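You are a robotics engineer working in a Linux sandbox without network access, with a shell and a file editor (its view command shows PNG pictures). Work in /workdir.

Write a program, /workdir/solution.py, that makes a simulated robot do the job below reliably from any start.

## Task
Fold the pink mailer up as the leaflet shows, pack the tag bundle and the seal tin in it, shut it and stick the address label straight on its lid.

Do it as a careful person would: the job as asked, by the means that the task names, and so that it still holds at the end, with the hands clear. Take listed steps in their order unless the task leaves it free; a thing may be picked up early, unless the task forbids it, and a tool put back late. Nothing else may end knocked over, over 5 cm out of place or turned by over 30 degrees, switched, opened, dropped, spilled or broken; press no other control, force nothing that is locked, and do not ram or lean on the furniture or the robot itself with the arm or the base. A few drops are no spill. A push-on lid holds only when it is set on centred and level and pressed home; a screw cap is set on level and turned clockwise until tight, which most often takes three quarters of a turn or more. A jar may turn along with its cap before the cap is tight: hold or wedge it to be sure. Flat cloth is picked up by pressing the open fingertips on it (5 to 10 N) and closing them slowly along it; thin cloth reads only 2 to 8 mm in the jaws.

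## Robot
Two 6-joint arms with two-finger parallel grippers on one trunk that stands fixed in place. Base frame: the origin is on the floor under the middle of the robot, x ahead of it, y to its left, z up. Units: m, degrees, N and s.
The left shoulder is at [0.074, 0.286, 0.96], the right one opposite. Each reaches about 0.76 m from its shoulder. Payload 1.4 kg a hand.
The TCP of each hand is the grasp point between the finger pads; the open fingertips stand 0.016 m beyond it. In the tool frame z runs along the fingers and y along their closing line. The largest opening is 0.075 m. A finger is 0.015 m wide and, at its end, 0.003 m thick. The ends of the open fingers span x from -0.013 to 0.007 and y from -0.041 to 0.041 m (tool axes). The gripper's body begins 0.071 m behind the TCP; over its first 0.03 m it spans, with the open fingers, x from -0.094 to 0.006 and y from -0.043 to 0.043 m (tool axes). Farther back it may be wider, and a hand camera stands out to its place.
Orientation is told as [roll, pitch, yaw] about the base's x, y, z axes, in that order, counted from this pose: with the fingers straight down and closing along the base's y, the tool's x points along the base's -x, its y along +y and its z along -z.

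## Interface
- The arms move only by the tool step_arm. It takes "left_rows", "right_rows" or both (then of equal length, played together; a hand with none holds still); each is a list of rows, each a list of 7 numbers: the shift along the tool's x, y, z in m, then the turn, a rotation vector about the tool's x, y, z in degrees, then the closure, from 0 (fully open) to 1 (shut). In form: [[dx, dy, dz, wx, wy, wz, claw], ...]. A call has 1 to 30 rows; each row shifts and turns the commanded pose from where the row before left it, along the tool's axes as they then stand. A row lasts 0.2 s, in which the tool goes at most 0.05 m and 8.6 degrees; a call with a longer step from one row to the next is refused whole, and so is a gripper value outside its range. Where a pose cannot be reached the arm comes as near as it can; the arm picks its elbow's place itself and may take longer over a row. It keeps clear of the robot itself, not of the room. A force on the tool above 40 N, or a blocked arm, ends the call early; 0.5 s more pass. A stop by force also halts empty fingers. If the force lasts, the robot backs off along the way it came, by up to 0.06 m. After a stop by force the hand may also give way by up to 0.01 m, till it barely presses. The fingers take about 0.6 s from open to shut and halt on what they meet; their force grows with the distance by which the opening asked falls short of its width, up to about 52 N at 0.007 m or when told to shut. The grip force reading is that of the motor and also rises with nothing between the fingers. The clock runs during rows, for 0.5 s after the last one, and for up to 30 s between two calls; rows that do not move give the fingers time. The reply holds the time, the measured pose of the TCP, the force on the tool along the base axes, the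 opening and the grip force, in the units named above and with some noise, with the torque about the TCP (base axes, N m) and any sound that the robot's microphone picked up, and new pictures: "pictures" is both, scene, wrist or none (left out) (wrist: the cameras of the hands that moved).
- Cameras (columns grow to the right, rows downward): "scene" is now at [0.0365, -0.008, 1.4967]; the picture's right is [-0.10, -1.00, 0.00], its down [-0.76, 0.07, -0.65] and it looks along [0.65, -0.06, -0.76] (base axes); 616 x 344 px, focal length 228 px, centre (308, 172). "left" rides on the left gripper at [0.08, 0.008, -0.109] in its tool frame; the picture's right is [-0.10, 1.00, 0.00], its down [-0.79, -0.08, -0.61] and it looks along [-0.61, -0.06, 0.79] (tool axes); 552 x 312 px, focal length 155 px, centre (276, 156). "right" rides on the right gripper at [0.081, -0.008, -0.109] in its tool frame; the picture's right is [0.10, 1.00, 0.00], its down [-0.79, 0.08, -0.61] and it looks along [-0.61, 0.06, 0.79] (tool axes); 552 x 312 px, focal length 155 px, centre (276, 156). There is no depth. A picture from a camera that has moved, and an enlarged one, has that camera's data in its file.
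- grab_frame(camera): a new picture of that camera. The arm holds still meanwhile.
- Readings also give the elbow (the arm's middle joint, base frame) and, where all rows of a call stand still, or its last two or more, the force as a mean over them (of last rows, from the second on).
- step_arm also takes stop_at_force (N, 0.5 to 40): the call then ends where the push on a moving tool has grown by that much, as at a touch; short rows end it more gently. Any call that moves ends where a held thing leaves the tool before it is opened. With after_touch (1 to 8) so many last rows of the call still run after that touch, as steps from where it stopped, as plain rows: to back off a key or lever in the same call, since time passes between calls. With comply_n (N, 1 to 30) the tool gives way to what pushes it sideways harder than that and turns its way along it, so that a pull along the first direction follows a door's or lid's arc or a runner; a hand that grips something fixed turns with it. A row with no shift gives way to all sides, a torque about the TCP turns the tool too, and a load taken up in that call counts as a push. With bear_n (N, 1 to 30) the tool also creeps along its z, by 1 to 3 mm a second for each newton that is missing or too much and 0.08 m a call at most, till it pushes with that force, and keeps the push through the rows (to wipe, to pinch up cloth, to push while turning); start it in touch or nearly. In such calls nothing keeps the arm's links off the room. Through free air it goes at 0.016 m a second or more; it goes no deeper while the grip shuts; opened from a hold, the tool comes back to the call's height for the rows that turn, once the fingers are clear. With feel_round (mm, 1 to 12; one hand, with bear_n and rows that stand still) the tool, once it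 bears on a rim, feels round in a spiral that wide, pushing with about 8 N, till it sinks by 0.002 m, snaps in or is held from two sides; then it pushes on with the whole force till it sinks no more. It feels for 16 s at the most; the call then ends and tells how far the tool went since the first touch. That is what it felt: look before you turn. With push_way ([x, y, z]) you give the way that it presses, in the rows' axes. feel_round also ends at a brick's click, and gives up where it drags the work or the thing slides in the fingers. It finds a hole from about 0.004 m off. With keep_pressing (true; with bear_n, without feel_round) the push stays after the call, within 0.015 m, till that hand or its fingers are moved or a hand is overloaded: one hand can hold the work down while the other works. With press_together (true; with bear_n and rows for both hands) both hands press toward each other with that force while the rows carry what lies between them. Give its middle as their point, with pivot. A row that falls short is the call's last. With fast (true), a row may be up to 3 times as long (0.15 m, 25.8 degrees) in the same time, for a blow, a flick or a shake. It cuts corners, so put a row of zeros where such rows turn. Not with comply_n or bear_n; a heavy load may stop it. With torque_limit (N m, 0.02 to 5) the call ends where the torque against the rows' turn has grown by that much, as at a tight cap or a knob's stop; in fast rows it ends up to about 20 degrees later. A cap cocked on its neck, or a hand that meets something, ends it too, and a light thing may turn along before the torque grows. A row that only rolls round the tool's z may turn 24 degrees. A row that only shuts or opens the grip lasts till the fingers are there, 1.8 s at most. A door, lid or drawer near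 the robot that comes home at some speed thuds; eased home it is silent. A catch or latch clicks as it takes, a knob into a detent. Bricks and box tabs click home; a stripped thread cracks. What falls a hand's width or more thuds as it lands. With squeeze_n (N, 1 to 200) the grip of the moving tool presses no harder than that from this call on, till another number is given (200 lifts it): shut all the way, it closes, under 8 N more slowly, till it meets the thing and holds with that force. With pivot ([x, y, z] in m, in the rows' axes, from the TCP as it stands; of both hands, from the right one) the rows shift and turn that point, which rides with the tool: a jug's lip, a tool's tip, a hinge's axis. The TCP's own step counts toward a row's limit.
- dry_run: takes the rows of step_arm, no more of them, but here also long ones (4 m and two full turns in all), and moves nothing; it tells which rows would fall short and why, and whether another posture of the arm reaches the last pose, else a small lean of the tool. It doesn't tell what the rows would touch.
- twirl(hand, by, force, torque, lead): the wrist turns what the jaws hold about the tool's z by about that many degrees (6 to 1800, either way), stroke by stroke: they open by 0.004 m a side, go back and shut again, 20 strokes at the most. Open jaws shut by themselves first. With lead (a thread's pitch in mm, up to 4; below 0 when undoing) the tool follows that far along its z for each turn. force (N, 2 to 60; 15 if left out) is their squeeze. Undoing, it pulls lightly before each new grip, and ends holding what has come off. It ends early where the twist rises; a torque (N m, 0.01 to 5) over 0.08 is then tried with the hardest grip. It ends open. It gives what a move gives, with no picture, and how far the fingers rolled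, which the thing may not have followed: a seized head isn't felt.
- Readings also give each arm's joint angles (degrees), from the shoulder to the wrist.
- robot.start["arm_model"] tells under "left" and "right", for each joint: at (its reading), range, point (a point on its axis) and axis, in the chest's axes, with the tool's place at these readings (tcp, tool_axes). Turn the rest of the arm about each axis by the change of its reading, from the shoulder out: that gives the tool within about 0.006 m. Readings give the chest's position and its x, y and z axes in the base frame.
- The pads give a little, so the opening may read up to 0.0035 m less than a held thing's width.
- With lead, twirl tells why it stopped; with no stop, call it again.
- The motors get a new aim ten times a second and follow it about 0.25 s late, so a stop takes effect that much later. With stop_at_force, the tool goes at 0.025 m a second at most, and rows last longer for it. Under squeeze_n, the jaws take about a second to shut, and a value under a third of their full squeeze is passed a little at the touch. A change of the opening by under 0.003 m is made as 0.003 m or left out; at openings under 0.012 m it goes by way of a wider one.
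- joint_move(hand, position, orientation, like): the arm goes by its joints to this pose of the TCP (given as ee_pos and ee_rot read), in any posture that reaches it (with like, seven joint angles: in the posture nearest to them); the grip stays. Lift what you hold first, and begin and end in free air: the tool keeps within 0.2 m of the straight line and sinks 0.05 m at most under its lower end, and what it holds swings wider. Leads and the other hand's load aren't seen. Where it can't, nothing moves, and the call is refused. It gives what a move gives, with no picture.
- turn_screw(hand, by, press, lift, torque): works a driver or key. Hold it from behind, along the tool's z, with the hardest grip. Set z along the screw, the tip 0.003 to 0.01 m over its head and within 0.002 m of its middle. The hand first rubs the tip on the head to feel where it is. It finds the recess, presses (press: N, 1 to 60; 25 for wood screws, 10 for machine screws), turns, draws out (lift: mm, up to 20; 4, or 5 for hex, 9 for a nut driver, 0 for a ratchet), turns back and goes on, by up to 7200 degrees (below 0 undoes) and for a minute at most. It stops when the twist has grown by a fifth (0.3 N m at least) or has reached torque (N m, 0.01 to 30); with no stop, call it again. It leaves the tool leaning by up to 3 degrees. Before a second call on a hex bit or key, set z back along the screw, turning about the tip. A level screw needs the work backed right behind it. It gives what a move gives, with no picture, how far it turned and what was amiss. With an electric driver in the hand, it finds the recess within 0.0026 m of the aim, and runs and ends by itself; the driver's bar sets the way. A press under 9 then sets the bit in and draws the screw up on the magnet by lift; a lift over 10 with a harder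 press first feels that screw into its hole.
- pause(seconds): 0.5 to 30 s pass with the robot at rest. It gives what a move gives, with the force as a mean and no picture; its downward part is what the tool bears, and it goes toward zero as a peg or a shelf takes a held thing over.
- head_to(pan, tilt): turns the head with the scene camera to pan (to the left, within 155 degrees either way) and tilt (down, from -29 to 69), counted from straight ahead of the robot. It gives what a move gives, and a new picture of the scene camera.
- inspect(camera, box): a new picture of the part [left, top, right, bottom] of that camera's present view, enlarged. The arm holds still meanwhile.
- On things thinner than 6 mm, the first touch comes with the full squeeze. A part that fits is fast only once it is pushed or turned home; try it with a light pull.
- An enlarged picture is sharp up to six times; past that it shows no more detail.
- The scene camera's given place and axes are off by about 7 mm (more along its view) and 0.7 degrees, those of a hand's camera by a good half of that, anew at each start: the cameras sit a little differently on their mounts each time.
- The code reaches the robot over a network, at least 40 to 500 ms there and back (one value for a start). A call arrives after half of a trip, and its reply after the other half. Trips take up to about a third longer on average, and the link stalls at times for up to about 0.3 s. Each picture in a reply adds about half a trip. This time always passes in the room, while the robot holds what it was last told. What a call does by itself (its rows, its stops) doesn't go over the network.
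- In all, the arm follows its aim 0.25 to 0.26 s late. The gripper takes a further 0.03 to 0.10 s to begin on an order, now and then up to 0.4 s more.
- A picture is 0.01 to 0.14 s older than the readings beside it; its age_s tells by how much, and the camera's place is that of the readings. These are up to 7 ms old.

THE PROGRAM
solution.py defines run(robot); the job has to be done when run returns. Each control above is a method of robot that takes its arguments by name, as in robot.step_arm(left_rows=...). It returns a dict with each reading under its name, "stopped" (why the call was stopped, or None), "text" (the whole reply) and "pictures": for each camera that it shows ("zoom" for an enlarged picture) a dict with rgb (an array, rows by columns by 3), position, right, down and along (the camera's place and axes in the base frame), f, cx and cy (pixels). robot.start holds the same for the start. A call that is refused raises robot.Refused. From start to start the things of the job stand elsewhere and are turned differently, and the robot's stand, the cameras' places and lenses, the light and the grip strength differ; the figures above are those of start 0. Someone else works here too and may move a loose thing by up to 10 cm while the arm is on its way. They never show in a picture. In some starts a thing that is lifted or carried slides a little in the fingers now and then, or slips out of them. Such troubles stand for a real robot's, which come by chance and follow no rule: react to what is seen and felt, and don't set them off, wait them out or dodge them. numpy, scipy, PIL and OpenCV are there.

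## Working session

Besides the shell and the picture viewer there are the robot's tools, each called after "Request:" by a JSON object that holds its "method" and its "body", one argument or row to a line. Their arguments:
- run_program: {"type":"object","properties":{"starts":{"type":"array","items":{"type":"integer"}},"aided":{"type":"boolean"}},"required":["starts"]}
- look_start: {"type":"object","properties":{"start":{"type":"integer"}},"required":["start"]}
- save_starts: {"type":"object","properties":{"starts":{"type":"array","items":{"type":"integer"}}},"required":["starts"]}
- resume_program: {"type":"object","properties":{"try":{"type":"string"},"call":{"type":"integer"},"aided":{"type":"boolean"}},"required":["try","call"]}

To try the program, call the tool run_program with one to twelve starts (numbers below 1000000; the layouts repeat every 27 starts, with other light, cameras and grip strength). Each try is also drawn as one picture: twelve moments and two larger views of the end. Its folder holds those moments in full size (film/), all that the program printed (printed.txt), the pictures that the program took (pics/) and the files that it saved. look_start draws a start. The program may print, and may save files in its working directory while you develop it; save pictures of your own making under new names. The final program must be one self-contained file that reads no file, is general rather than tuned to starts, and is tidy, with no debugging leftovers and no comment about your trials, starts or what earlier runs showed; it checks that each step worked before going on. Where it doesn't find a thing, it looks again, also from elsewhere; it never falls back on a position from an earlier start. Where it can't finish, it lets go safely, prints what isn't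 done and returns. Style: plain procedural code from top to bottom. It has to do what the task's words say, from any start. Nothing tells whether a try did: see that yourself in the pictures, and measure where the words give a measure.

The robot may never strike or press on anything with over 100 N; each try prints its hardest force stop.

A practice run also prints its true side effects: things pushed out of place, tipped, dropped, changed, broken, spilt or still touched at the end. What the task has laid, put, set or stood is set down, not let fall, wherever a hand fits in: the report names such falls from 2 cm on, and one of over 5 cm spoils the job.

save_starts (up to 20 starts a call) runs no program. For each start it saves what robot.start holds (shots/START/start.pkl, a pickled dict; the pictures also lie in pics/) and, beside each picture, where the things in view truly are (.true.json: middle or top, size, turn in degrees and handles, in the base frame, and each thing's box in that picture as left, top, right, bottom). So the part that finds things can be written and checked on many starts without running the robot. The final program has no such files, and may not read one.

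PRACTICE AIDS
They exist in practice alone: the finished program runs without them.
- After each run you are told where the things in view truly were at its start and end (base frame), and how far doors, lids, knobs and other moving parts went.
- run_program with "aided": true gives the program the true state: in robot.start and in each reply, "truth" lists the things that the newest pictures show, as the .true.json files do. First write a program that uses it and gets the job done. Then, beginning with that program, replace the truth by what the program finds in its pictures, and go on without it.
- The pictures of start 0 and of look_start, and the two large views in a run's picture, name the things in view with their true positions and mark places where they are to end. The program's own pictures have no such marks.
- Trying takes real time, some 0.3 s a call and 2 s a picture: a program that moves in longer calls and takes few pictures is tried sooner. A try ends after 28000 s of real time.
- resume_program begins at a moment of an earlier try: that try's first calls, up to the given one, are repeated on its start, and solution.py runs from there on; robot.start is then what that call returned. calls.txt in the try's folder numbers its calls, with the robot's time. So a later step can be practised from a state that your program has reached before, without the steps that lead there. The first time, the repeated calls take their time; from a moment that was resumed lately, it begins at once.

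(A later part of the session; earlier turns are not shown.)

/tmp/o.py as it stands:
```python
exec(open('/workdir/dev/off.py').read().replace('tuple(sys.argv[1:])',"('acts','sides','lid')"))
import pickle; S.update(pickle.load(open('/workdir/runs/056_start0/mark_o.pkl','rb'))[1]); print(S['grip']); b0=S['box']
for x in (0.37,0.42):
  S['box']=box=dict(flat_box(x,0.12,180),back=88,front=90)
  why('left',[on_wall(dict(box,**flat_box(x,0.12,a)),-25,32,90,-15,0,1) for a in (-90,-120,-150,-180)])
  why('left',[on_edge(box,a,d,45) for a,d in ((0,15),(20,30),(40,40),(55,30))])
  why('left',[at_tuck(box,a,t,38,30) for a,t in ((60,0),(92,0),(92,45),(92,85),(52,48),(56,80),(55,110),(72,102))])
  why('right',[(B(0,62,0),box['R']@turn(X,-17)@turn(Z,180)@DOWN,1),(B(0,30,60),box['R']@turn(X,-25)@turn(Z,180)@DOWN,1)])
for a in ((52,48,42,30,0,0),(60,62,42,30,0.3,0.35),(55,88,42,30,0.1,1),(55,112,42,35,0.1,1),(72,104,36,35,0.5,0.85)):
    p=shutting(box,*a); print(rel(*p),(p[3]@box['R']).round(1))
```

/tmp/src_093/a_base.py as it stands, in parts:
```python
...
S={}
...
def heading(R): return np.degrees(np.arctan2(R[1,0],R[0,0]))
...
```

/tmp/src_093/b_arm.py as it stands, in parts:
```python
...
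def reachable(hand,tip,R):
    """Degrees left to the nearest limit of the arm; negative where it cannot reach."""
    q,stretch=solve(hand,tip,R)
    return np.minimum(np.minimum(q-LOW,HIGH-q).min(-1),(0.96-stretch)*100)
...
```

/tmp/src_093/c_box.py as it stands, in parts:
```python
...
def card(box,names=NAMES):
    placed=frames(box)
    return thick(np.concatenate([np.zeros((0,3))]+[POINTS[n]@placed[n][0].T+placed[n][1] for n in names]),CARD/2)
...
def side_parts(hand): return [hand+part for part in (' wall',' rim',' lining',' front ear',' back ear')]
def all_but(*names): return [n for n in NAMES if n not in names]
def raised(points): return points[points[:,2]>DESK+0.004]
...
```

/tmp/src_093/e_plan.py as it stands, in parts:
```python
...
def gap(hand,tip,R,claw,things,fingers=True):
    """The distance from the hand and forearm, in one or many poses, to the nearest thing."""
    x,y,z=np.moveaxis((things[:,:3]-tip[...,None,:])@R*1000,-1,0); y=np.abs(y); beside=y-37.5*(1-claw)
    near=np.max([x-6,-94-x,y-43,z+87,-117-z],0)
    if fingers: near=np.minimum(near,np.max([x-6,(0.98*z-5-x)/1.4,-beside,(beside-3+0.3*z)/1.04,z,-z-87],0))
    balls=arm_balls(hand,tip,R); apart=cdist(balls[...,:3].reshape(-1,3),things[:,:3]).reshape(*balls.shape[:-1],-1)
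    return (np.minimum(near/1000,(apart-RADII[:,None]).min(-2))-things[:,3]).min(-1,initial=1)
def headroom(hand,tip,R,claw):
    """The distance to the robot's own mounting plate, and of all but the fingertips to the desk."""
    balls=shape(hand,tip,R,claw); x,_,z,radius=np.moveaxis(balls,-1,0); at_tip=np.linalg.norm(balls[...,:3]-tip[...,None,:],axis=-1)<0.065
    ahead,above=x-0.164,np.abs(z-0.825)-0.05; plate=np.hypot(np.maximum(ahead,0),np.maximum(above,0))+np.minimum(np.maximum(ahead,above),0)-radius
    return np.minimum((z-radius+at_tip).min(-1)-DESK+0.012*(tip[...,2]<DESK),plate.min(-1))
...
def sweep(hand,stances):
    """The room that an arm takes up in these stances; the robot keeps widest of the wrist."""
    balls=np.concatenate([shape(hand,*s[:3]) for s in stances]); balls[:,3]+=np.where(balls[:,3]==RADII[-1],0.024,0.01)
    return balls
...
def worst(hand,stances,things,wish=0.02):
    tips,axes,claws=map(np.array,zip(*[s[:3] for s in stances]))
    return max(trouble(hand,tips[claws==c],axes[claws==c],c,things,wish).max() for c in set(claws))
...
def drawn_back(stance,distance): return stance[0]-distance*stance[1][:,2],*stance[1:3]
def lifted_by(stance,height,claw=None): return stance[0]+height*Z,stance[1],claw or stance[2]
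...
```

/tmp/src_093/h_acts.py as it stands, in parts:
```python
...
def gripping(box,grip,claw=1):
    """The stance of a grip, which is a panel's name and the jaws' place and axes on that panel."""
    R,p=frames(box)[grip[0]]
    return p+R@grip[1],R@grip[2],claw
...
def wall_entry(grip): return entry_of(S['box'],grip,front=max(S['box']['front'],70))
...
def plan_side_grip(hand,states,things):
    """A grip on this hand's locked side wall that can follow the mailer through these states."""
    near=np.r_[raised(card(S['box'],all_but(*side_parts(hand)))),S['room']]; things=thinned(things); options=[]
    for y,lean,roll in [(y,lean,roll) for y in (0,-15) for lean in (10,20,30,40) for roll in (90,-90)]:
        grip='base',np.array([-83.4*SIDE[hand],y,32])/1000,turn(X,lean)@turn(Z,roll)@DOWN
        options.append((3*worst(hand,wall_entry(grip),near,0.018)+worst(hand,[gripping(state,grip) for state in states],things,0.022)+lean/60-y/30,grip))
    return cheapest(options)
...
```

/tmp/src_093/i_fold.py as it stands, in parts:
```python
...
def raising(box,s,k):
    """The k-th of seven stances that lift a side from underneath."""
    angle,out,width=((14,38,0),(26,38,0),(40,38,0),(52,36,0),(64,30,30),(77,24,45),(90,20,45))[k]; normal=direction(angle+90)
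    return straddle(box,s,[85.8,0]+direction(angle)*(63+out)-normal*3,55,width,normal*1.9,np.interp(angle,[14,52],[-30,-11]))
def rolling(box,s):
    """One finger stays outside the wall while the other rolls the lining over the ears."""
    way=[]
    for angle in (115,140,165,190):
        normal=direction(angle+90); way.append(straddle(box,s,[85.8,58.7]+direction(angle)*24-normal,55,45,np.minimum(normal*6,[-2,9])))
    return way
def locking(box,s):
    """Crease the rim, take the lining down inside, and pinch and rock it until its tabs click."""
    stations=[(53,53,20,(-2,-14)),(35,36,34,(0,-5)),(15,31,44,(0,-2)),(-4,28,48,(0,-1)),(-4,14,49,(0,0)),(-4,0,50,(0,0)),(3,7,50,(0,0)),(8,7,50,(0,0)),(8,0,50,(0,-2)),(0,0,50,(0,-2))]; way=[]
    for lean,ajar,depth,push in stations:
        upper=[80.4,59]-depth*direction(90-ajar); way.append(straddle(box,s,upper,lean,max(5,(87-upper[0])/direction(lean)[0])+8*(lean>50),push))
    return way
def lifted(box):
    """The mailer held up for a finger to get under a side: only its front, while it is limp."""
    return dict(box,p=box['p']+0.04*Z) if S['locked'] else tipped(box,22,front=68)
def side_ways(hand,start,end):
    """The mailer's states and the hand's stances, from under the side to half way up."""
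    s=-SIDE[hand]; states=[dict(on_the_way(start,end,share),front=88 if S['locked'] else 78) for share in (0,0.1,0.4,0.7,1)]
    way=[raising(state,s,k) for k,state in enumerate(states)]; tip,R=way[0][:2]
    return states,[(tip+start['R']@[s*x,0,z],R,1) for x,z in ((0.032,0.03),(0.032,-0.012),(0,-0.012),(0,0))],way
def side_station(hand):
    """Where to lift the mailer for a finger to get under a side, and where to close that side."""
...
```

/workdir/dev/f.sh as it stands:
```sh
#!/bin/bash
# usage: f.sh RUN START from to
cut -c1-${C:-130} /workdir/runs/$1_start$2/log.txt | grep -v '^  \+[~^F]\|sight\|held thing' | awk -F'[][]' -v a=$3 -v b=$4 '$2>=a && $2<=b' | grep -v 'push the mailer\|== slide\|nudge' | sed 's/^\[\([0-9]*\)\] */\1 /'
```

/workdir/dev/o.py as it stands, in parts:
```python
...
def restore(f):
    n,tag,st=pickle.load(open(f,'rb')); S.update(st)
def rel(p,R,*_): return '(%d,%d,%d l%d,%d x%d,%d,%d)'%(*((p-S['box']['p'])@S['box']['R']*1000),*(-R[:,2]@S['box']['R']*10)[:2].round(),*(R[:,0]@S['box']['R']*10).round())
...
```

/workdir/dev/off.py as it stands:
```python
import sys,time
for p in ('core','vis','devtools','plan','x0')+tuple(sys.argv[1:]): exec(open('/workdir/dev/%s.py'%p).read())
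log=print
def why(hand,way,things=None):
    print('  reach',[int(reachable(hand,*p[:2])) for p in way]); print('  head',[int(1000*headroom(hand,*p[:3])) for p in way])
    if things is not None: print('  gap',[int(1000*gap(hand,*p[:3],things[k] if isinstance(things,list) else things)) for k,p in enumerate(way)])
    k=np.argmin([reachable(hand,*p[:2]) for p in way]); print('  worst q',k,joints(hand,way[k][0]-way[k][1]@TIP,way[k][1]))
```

View /tmp/m.png

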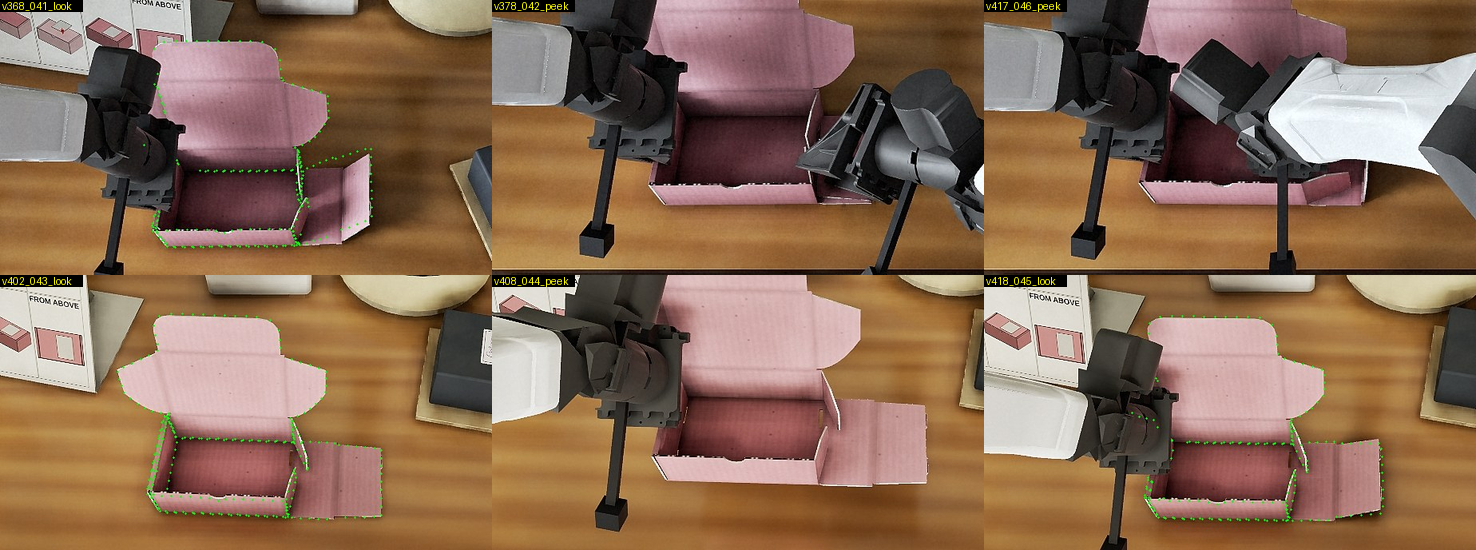

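```bash
cd /workdir; python3 - <<'P'
exec(open('/workdir/dev/o.py').read())
for st in (2,0,7,16):
    restore('/workdir/runs/093_start%d/mark_sright.pkl'%st); hand='right'; other='left'; s=1
    start,end=side_station(hand); states=side_ways(hand,start,end)[0]
    things=np.r_[sweep(hand,[raising(end,s,4)]+rolling(end,s)+locking(end,s)),S['room']]; states=[lifted(start)]+states+[end]
    c,grip=plan_side_grip(other,states,things); g=gripping(end,grip); sw=sweep(other,[g]); w=locking(end,s)
    print(st,end['p'],heading(end['R']),c,grip[1],rel(*g))
    print('  lock',[int(1000*gap(hand,*p[:3],sw)) for p in w]); e=w[-1]
    for name,q in (('back',drawn_back(e,0.07)),('up',lifted_by(e,0.062)),('up out',(e[0]+0.062*Z-0.01*Y,e[1],1))): print('  ',name,int(1000*gap(hand,*q[:3],sw)),int(reachable(hand,*q[:2])))
    print('  near',[int(1000*gap('left',*gripping(x,grip),sweep(hand,[ww]))) for x,ww in zip(states[1:],side_ways(hand,start,end)[2])],[int(reachable('left',*gripping(x,grip)[:2])) for x in states],[int(1000*headroom('left',*gripping(x,grip))) for x in states], 3*worst('left',wall_entry(grip),np.r_[raised(card(S['box'],all_but(*side_parts('left')))),S['room']],0.018))
P
C=150 dev/f.sh 093 11 75 100; C=150 dev/f.sh 093 11 364 392 | cut -c1-140; ls runs/093_start11/v3[6-9]*
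```

```text
close the right side cost 0.8
2 [0.385 0.15  0.751] -90.0 11.658080040982744 [-0.083 -0.015  0.032] (-84,-16,32 l0,-3 x0,-9,-3)
  lock [92, 91, 64, 3, 9, 16, 34, 51, 54, 28]
   back 34 50
   up 29 48
   up out 39 50
  near [210, 204, 191, 175, 155] [45, 49, 48, 45, 42, 40, 40] [122, 91, 85, 70, 60, 55, 55] 0.0
close the right side cost 0.4
0 [0.385 0.15  0.751] -90.0 14.77432684595533 [-0.083  0.     0.032] (-86,-10,32 l0,-5 x0,-9,-5)
  lock [93, 87, 61, 0, 5, 12, 30, 47, 50, 24]
   back 33 50
   up 24 48
   up out 34 50
  near [210, 204, 191, 175, 155] [41, 36, 36, 35, 33, 33, 33] [75, 58, 57, 56, 55, 55, 55] 0.0
close the right side cost 0.4
7 [0.385 0.15  0.751] -90.0 14.77432684595533 [-0.083  0.     0.032] (-22,-5,32 l0,-5 x0,-9,-5)
  lock [93, 87, 61, 0, 5, 12, 30, 47, 50, 24]
   back 33 50
   up 24 48
   up out 34 50
  near [210, 204, 191, 175, 155] [41, 36, 36, 35, 33, 33, 33] [75, 58, 57, 56, 55, 55, 55] 0.0
close the right side cost 0.4
16 [0.385 0.15  0.751] -90.0 15.280968622218946 [-0.083  0.     0.032] (-85,-5,32 l0,-6 x0,-8,-6)
  lock [89, 82, 59, -3, 3, 9, 28, 45, 48, 22]
   back 24 50
   up 25 48
   up out 35 50
  near [210, 204, 191, 175, 155] [30, 25, 25, 24, 23, 22, 22] [53, 45, 45, 45, 45, 45, 45] 0.24564284533354924
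75 look (449 34 -89 t0) 0.76 T(455 35 751 -88 t0) 
75 #### back  t=133 real=151
75 == lift the lid
75 swing the blank clear cost 0.0
75 pin the blank cost 0.0
80 hold right lag [-1 -2  2] push 22.0
88 stopped: stopped in row 3 (left hand): the force on the tool passed its limit at 40 N (the readings
88 STOP []
88 SNAG the arms were stopped: stopped in row 3 (left hand): the force on the tool passed its limit at 40 N (the readings are from after the stop); 
95 look (419 4 -75 t0) 0.89 T(426 4 751 -75 t0) 
95 swing the blank clear cost 0.0
95 pin the blank cost 0.0
100 hold right lag [ 1 -1  2] push 22.0
364 look (452 149 -78 t0) 0.78 T(456 150 751 -78 t0)  front 47 back 76 lid -14 RFE ?/86 RBE ?/76 LFE 86 LBE 92 LG 6/0
364 #### sleft  t=870 real=1367
364 == close the left side
364 close the left side cost 0.7
364 hold the mailer cost 17.9
369 grip right front [ 0.03  -0.088  0.   ] opening 0.0014
371 peek T(418 153 775 -90 t24)  front 64 back 74 lid -14 RFE 85 RBE 77 LFE 86 LBE 92
381 poor look 0.60 T(413 152 752 -90 t1)  front 90 back 72 lid -14 RFE 85 RBE 77 LFE 86 LBE 92
381 look (411 151 -89 t0) 0.60 T(413 152 752 -90 t1)  front 90 back 72 lid -14 RFE 85 RBE 77 LFE 86 LBE 92
381 SNAG the side slipped off the finger
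386 poor look 0.04 T(287 -456 874 156 t102)  front -10/80 back 71/122 lid ?/-11 RFE 84 RBE 76 LFE 85/95 LBE 91/127 LW -12/96 LL ?/15
388 look (813 466 88 t0) 0.15 T(287 -456 875 156 t102)  front -10/139 back 71/55 RFE 84 RBE 76 RW -0/8 LFE 85 LBE 91/106 LW -12/0
388 == close the left side
388 close the left side cost 0.7
388 hold the mailer cost 59719.8
388 SNAG found no room to hold the mailer
389 poor look 0.13 T(287 -457 875 156 t101)  front -10/143 back 71/49 RFE 84/89 RBE 76 RW -0/16 LFE 85/56 LBE 91/139 LW -12/0
391 look (819 467 96 t0) 0.16 T(287 -457 875 156 t101)  front -9/145 back 71/46 RFE 84 RBE 76 RW -0/17 RG -0/24 LFE 85/38 LBE 91/121 LW -11/
391 FAILED         ^^^^^^^^^^^^^^^^^^^^^^^^^^^^^^^^^^^^^
runs/093_start11/v364_033_look.jpg
runs/093_start11/v371_034_peek.jpg
runs/093_start11/v381_035_look.jpg
runs/093_start11/v388_036_look.jpg
runs/093_start11/v391_037_look.jpg
```

```bash
cd /workdir; ls src dev; wc -l src/*; cat src/a_base.py src/b_arm.py src/c_box.py
```

```text
dev:
acts.py
acts_old.py
acts_old2.py
b.py
bench.py
build.py
cal1.py
cal2.py
cal3.py
core.py
devtools.py
e1.py
e10.py
e11.py
e12.py
e13.py
e14.py
e15.py
e16.py
e17.py
e18.py
e19.py
e2.py
e20.py
e21.py
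e22.py
e23.py
e24.py
e25.py
e26.py
e27.py
e28.py
e29.py
e3.py
e30.py
e31.py
e32.py
e33.py
e34.py
e35.py
e36.py
e37.py
e38.py
e39.py
e4.py
e40.py
e41.py
e42.py
e43.py
e44.py
e45.py
e46.py
e47.py
e48.py
e49.py
e5.py
e6.py
e7.py
e8.py
e9.py
ears.py
ed.py
f.sh
hooks.py
lab0.py
lay.py
lib0.py
lid.py
mont.py
o.py
off.py
pk.py
plan.py
plan_old.py
s.sh
sides.py
topdown.py
v.sh
vis.py
vis0.py
x0.py

src:
a_base.py
b_arm.py
c_box.py
d_see.py
e_plan.py
f_cal.py
g_room.py
h_acts.py
i_fold.py
j_pack.py
k_shut.py
l_label.py
m_run.py
    37 src/a_base.py
   136 src/b_arm.py
    82 src/c_box.py
   118 src/d_see.py
    87 src/e_plan.py
    53 src/f_cal.py
   111 src/g_room.py
   188 src/h_acts.py
   325 src/i_fold.py
   148 src/j_pack.py
    67 src/k_shut.py
    78 src/l_label.py
     8 src/m_run.py
  1438 total
"""Fold the pink mailer, pack it, shut it and label it.

The mailer is modelled as hinged panels. After every step the model is fitted
to a picture of the head camera, and the step is repeated if it did not work.

Lengths are in m and angles in degrees. Places on the mailer are in mm, in the
axes of the flat blank: x to its right, y from the front wall to the lid.
A stance is (fingertip, tool axes, closure) and may add the force to push with.
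"""
import re
import cv2
import numpy as np
from scipy.ndimage import distance_transform_edt,map_coordinates
from scipy.optimize import least_squares
from scipy.spatial.distance import cdist
from scipy.spatial.transform import Rotation
X,Y,Z=np.eye(3)
DESK=0.750
# All that is known of the robot, the mailer and the room.
S={}
#= Geometry
def turn(axis,degrees):
    angle=np.radians(degrees); x,y,z=axis; cross=np.array([[0,-z,y],[z,0,-x],[-y,x,0.]])
    return np.eye(3)+np.sin(angle)*cross+(1-np.cos(angle))*cross@cross
def rotation(vector): return Rotation.from_rotvec(np.radians(vector)).as_matrix()
def rotation_vector(R): return Rotation.from_matrix(R).as_rotvec(degrees=True)
def heading(R): return np.degrees(np.arctan2(R[1,0],R[0,0]))
def wrapped(angle,period=360): return (angle+period/2)%period-period/2
def unit(vector): return np.asarray(vector,float)/np.linalg.norm(vector)
def ramp(value,low,high): return np.clip((value-low)/(high-low),0,1)
def between(a,b,share):
    """The pose that lies this share of the way from pose a to pose b."""
    return a[0]+share*(b[0]-a[0]),a[1]@rotation(share*rotation_vector(a[1].T@b[1]))
def sample(image,uv): return map_coordinates(image,[uv[...,1],uv[...,0]],order=1,cval=0.)
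def thick(points,radius=0.):
    """Points as balls: rows of x, y, z and radius."""
    return np.concatenate([points,np.broadcast_to(radius,points.shape[:-1])[...,None]],-1)
#= The arms
HANDS=('left','right')
OTHER={'left':'right','right':'left'}
SIDE={'left':1,'right':-1}
DOWN=np.diag([-1.,1,-1])
AHEAD=np.array([[0.,0,1],[0,1,0],[-1,0,0]])
TIP=np.array([0,0,0.016])
WRIST_TO_TCP=np.array([0.0441,0,0.1663])
LOW=np.array([-140,-85,-86,-87,-87,-117.])
HIGH=np.array([140,115,83,87,87,117.])
# How far friction keeps each joint behind its aim, and its stiffness in N m a degree.
FRICTION=np.array([0.22,0.6,0.42,0.28,0.42,0.42])
STIFFNESS=np.radians([80,80,80,10,10,10.])
# An arm's flaws: six joint offsets, three sags, the first joint's play, the camera's mount.
USUAL_FLAWS=np.r_[np.zeros(6),0.15,0.4,0,-0.2,np.zeros(6)]
FLAW_SPREAD=np.r_[0.8,1.5,1.5,2,2,2.5,0.15,0.3,0.4,0.06,[0.003]*3,[0.35]*3]
def shoulder(hand): return np.array([0.06,0.3*SIDE[hand],0.96])
def links(hand,q):
    """Elbow, wrist, the wrist's last joint and the tool axes at these joint angles."""
    upper,fore,pitch=np.radians(np.cumsum(q[1:4])); swing=turn(Z,q[0])
    elbow=np.array([0.02+0.264*np.sin(upper),0,0.264*np.cos(upper)])
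    wrist=elbow+[0.245*np.cos(fore)+0.06*np.sin(fore),0,0.06*np.cos(fore)-0.245*np.sin(fore)]
    centre=wrist+[0.074*np.cos(pitch),0,-0.074*np.sin(pitch)]
    R=swing@turn(Y,np.degrees(pitch))@turn(Z,q[4])@turn(X,q[5])@AHEAD
    return *(shoulder(hand)+swing@point for point in (elbow,wrist,centre)),R
def tip_pose(hand,q):
    *_,centre,R=links(hand,q)
    return centre+R@(WRIST_TO_TCP+TIP),R
def solve(hand,tip,R):
    """Joint angles for one or many poses, and how far the elbow is stretched (1 is straight)."""
    d=tip-R@(WRIST_TO_TCP+TIP)-shoulder(hand); swing=np.arctan2(d[...,1],d[...,0]); c,s=np.cos(swing)[...,None],np.sin(swing)[...,None]
    out,across=c*R[...,0,:]+s*R[...,1,:],c*R[...,1,:]-s*R[...,0,:]
    pitch=(np.arctan2(-R[...,2,2],out[...,2])+1.6)%(2*np.pi)-1.6; yaw=np.arcsin(np.clip(across[...,2],-1,1)); roll=np.arctan2(across[...,0],across[...,1])
    far=np.hypot(d[...,0],d[...,1])-0.02-0.074*np.cos(pitch); high=d[...,2]+0.074*np.sin(pitch); fore=np.hypot(0.245,0.06)
    stretch=(far**2+high**2-0.264**2-fore**2)/(2*0.264*fore); bend=np.arccos(np.clip(stretch,-1,1))
    upper=np.arctan2(far,high)-np.arctan2(fore*np.sin(bend),0.264+fore*np.cos(bend)); elbow=bend-np.arctan2(0.245,0.06)
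    return np.degrees(np.stack([swing,upper,elbow,pitch-upper-elbow,yaw,roll],-1)),stretch
def joints(hand,tip,R): return solve(hand,tip,R)[0]
def reachable(hand,tip,R):
    """Degrees left to the nearest limit of the arm; negative where it cannot reach."""
    q,stretch=solve(hand,tip,R)
    return np.minimum(np.minimum(q-LOW,HIGH-q).min(-1),(0.96-stretch)*100)
def jacobian(hand,q):
    """The fingertip's shift for each radian of each joint."""
    return np.array([tip_pose(hand,q+step)[0]-tip_pose(hand,q)[0] for step in 0.01*np.eye(6)]).T/np.radians(0.01)
def true_joints(hand,q,flaws,sense):
    """Where the joints truly are when they read q, after moving in this sense."""
    elbow,wrist,centre,R=links(hand,q); swing=turn(Z,q[0]); body=centre+0.065*R[:,2]
    at_wrist=9.81*(0.8*centre+0.7*body-1.5*wrist)@swing[:,0]; at_elbow=at_wrist+9.81*2*(wrist-elbow)@swing[:,0]
    at_yaw=-6.9*(body-centre)@np.cross(Z,swing@turn(Y,q[1:4].sum())@Z)
    return q+flaws[:6]+[flaws[9]*sense[0],0,*flaws[6:9]*[at_elbow,at_wrist,at_yaw],0]
def reading(hand):
    R=Rotation.from_euler('xyz',S['reply'][hand+'_ee_rot'],degrees=True).as_matrix()@DOWN
    return S['reply'][hand+'_ee_pos']+R@TIP,R
def where(hand):
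    arm=S[hand]
    return tip_pose(hand,true_joints(hand,joints(hand,*reading(hand)),arm['flaws'],arm['sense']))
def wanted(hand,tip,R):
    """The joint readings at which the fingertip truly has this pose."""
    arm=S[hand]; q=target=joints(hand,tip,R)
    for _ in range(2): q=q+target-true_joints(hand,q,arm['flaws'],arm['sense'])
    return q
def take_stock(hand):
    """Plan on from where the hand is."""
    S[hand].update(told=reading(hand),q=joints(hand,*reading(hand)),goal=where(hand),push=np.zeros(3))
def begin(robot):
    S.update(robot=robot,reply=robot.start,heard='',seen=True,locked=set(),packed=set(),goods={},room=NOTHING)
    for hand in HANDS:
        S[hand]=dict(claw=0.,sense=np.zeros(6),bias=np.zeros(6),flaws=USUAL_FLAWS,grip=None,load=None); take_stock(hand)
def aim(hand,q,claw):
    """The command that brings the soft joints to q, against friction and the wanted push."""
    arm=S[hand]
    if arm['push'].any():
        J=jacobian(hand,q); give=arm['push']@J/STIFFNESS; q=q+give*min(1,0.045/np.linalg.norm(J@np.radians(give)))
    arm.update(sense=np.clip(arm['sense']+(q-arm['q'])/0.25,-1,1),q=q,claw=claw)
    return *tip_pose(hand,np.clip(q+arm['bias']+FRICTION*arm['sense'],LOW-0.8,HIGH+0.8)),claw
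def row(a,b,claw):
    shift=(b[0]-b[1]@TIP-a[0]+a[1]@TIP)@a[1]
    return [*map(float,shift),*map(float,rotation_vector(a[1].T@b[1])),float(claw)]
def row_count(a,b):
    whole=row(a,b,0)
    return 1+int(max(np.linalg.norm(whole[:3])/0.046,np.linalg.norm(whole[3:6])/8.5))
def play(aims,hold=0,**options):
    """Send the hands' aims in calls of up to 30 rows, and rest on the last for hold rows."""
    total=max(map(len,aims.values()))+hold; done=0; spare=8
    while done<total:
        rows={hand:[] for hand in aims}; owners=[]
        for k in range(done,total):
            goals={hand:line[min(k,len(line)-1)] for hand,line in aims.items()}; count=max(row_count(S[hand]['told'],goal) for hand,goal in goals.items())
            if owners and len(owners)+count>30: break
            for hand,goal in goals.items():
                poses=[between(S[hand]['told'],goal,share) for share in np.linspace(0,1,count+1)]
                rows[hand]+=[row(a,b,goal[2]) for a,b in zip(poses,poses[1:])]; S[hand]['told']=goal[:2]
            owners+=[k]*count
        try: reply=S['reply']=S['robot'].step_arm(**{hand+'_rows':rows[hand] for hand in rows},**options); done=owners[-1]+1
        except S['robot'].Refused as refusal: reply=dict(text='',stopped=str(refusal))
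        S['heard']+=' '.join(re.findall('heard: .*',reply['text']))
        short=re.search(r'row (\d+): [^;]*; short by ([\d.]+) m and ([\d.]+) deg',reply['text']); slipped=re.search(r'row (\d+).*left the tool',str(reply['stopped']))
        if slipped or (short and not reply['stopped'] and float(short[2])<0.012 and float(short[3])<8 and spare):
            # Card that slides off a finger, or a near miss, ends the call and resets both hands' aims.
            log_if(short,'SHORT',short and short[0])
            for hand in HANDS: aims.setdefault(hand,[(*S[hand]['told'],S[hand]['claw'])]); S[hand]['told']=reading(hand)
            done=owners[min(int((slipped or short)[1]),len(owners))-1]+(not slipped); spare-=not slipped
        elif reply['stopped'] or 'out of reach' in reply['text']:
            log('STOP',[line for line in reply['text'].split('\n') if 'reach' in line])
            for hand in HANDS: take_stock(hand)
            raise RuntimeError('the arms were stopped: %s'%(reply['stopped'] or 'out of reach'))
def move(ways,step=0.025,swing=6,hold=0,by_joints=False,**options):
    """Take each hand through a stance or a list of them; None keeps a part as it is."""
    ways={hand:way if isinstance(way,list) else [way] for hand,way in ways.items()}; aims={hand:[] for hand in ways}
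    for k in range(max(map(len,ways.values()))):
        legs={}
        for hand,way in ways.items():
            arm=S[hand]; stance=way[min(k,len(way)-1)]; tip,R,claw=(old if new is None else new for old,new in zip((*arm['goal'],arm['claw']),stance))
            legs[hand]=(arm['goal'],(tip,R),claw,stance[3] if len(stance)>3 else np.zeros(3))
            log_if(reachable(hand,tip,R)<0 or headroom(hand,tip,R,claw)<0.002,'!! reach',hand,tip,reachable(hand,tip,R),headroom(hand,tip,R,claw))
        count=int(np.ceil(max(max(np.linalg.norm(b[0]-a[0])/step,np.linalg.norm(rotation_vector(a[1].T@b[1]))/swing,1) for a,b,*_ in legs.values())))
        for hand,(a,b,claw,push) in legs.items():
            arm=S[hand]; first,last,old_push=arm['q'],wanted(hand,*b),arm['push']; parts=max(count,int(np.abs(last-first).max()/swing)*by_joints)
            for share in np.arange(1,parts+1)/parts:
                arm['push']=old_push+share*(push-old_push)
                aims[hand].append(aim(hand,first+share*(last-first) if by_joints else wanted(hand,*between(a,b,share)),claw))
            arm['goal']=b
    play(aims,hold,**options)
def settle(hand,tries=1):
    """In free air, take out what the joints still fall short."""
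    arm=S[hand]
    for _ in range(tries):
        if np.linalg.norm(where(hand)[0]-arm['goal'][0])<0.001: break
        q=wanted(hand,*arm['goal']); error=q-joints(hand,*reading(hand)); clear=np.abs(error)>0.12
        arm['bias']=np.clip(arm['bias']+np.where(clear&(error*arm['sense']<0),0.6,1)*error,-3,3); arm['q']=q-2*error*clear
        play({hand:[aim(hand,q,arm['claw'])]})
def lag(hand): return S[hand]['goal'][0]-where(hand)[0]
def opening(hand): return S['reply'][hand+'_finger_gap']
def closure(width): return float(np.clip(1-width/0.075,0,1))
def wait(seconds): S['reply']=S['robot'].pause(seconds=seconds)
#= The mailer
CARD=0.0015
def mirrored(half): return half+[(-x,y) for x,y in half[::-1]]
def panel(parent,hinge,axis,outline):
    return dict(parent=parent,hinge=np.array([*hinge,0])/1000,axis=np.array([*axis,0.]),outline=np.c_[outline,np.zeros(len(outline))]/1000)
def blank():
    """The mailer's panels, each with the panel and the crease that it hangs on."""
    front=[(83.5,-56),(83.5,-113.3),(11.2,-113.3),(8.6,-107.2),(4.2,-103.9)]
    tuck=[(73.3,223.4),(73.3,255),(71.6,263),(66.8,270.6),(60,275.5),(51.5,277.3)]
    ear=np.array([(83.5,58.5),(135.3,58.5),(135.3,96.3),(110.5,110.7),(83.5,112.2)])
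    outer=np.array([(85.8,-56.8),(143.8,-56.8),(143.8,56.8),(85.8,56.8)])
    rim=np.array([(143.8,-54),(148.6,-53.5),(148.6,53.5),(143.8,54)])
    inner=np.array([(148.6,-53.5),(205.3,-50.7),(205.3,50.7),(148.6,53.5)])
    wing=np.array([(78,115),(93,121.3),(102.5,128.5),(113,140.5),(127.4,163),(127.4,202),(78,219.8)])
    panels={'base':panel(None,(0,0),(1,0),mirrored([(85.8,-56),(85.8,56)]))}
    panels['front']=panel('base',(0,-56),(-1,0),mirrored(front))
    panels['back']=panel('base',(0,56),(1,0),mirrored([(83.5,56),(83.5,113.8)]))
    panels['lid']=panel('back',(0,113.8),(1,0),mirrored([(78,113.8),(78,223.4)]))
    panels['tuck']=panel('lid',(0,223.4),(1,0),mirrored(tuck))
    for side,s in (('right',1),('left',-1)):
        panels[side+' front ear']=panel('front',(s*83.5,0),(0,-s),ear*[s,-1])
        panels[side+' back ear']=panel('back',(s*83.5,0),(0,-s),ear*[s,1])
        panels[side+' wall']=panel('base',(s*85.8,0),(0,-s),outer*[s,1])
        panels[side+' rim']=panel(side+' wall',(s*143.8,0),(0,-s),rim*[s,1])
        panels[side+' lining']=panel(side+' rim',(s*148.6,0),(0,-s),inner*[s,1])
        panels[side+' wing']=panel('lid',(s*78,0),(0,-s),wing*[s,1])
    return panels
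PANELS=blank()
NAMES=list(PANELS)
CREASES=NAMES[1:]
def layout():
    """Which panel lies at each square millimetre of the flat blank, or -1."""
    index=np.full((600,600),-1,'i2')
    for k,P in enumerate(PANELS.values()): cv2.fillPoly(index,[np.round(P['outline'][:,:2]*1000+300).astype('i4')],k)
    return index
LAYOUT=layout()
def panel_at(points):
    cell=np.clip(points[...,:2]*1000+300.5,0,599).astype(int)
    return LAYOUT[cell[...,1],cell[...,0]]
def borders(step):
    """Points along all panels' borders: panel, place, outward direction, panel beyond."""
    rows=[]
    for k,P in enumerate(PANELS.values()):
        corners=P['outline']; following=np.roll(corners,-1,0); sense=np.sign(np.cross(corners,following)[:,2].sum())
        for a,b in zip(corners,following):
            count=round(np.linalg.norm(b-a)/step); outward=sense*np.cross(unit(b-a),Z)
            rows+=[(k,*(a+(b-a)*(j+0.5)/count),*outward) for j in range(count)]
    rows=np.array(rows); owner,points,outward=rows[:,0].astype(int),rows[:,1:4],rows[:,4:]; beyond=panel_at(points+0.0012*outward)
    return owner,points,outward,np.where(beyond==owner,-1,beyond)
OWNER,BORDER,OUTWARD,BEYOND=borders(0.006)
def panel_points(k):
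    grid=np.array([(x,y,0) for x in np.arange(-0.2,0.21,0.016) for y in np.arange(-0.104,0.28,0.016)])
    return np.r_[PANELS[NAMES[k]]['outline'],BORDER[OWNER==k][::2],grid[panel_at(grid)==k]]
POINTS={name:panel_points(k) for k,name in enumerate(NAMES)}
def lying_at(x,y,yaw): return dict(p=np.array([x,y,DESK+CARD/2]),R=turn(Z,yaw))
def frames(box):
    """Each panel's rotation and shift from the flat blank to where it is in this state."""
    placed={'base':(box['R'],box['p'])}
    for name in CREASES:
        P=PANELS[name]; R,p=placed[P['parent']]; fold=turn(P['axis'],box[name])
        placed[name]=(R@fold,p+R@(P['hinge']-fold@P['hinge']))
    return placed
def spot(box,name,x,y,z=0):
    R,p=frames(box)[name]
    return R@np.array([x,y,z])/1000+p
def card(box,names=NAMES):
    placed=frames(box)
    return thick(np.concatenate([np.zeros((0,3))]+[POINTS[n]@placed[n][0].T+placed[n][1] for n in names]),CARD/2)
def branch(name):
    """A panel and all that hang on it."""
    return [name]+[m for n in CREASES if PANELS[n]['parent']==name for m in branch(n)]
def side_parts(hand): return [hand+part for part in (' wall',' rim',' lining',' front ear',' back ear')]
def all_but(*names): return [n for n in NAMES if n not in names]
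def raised(points): return points[points[:,2]>DESK+0.004]
def tipped(box,tilt,about=0.056,**angles):
    """The mailer with its front lifted by tilt, about the line y = about of its base."""
    R=box['R']@turn(X,-tilt)
    return dict(box,R=R,p=box['p']+(box['R']-R)@[0,about,0],**angles)
def tilt_of(box): return -np.degrees(np.arcsin(box['R'][2,1]))
def level(box):
    flat=tipped(box,-tilt_of(box))
    return dict(flat,**lying_at(*flat['p'][:2],heading(box['R'])))
```

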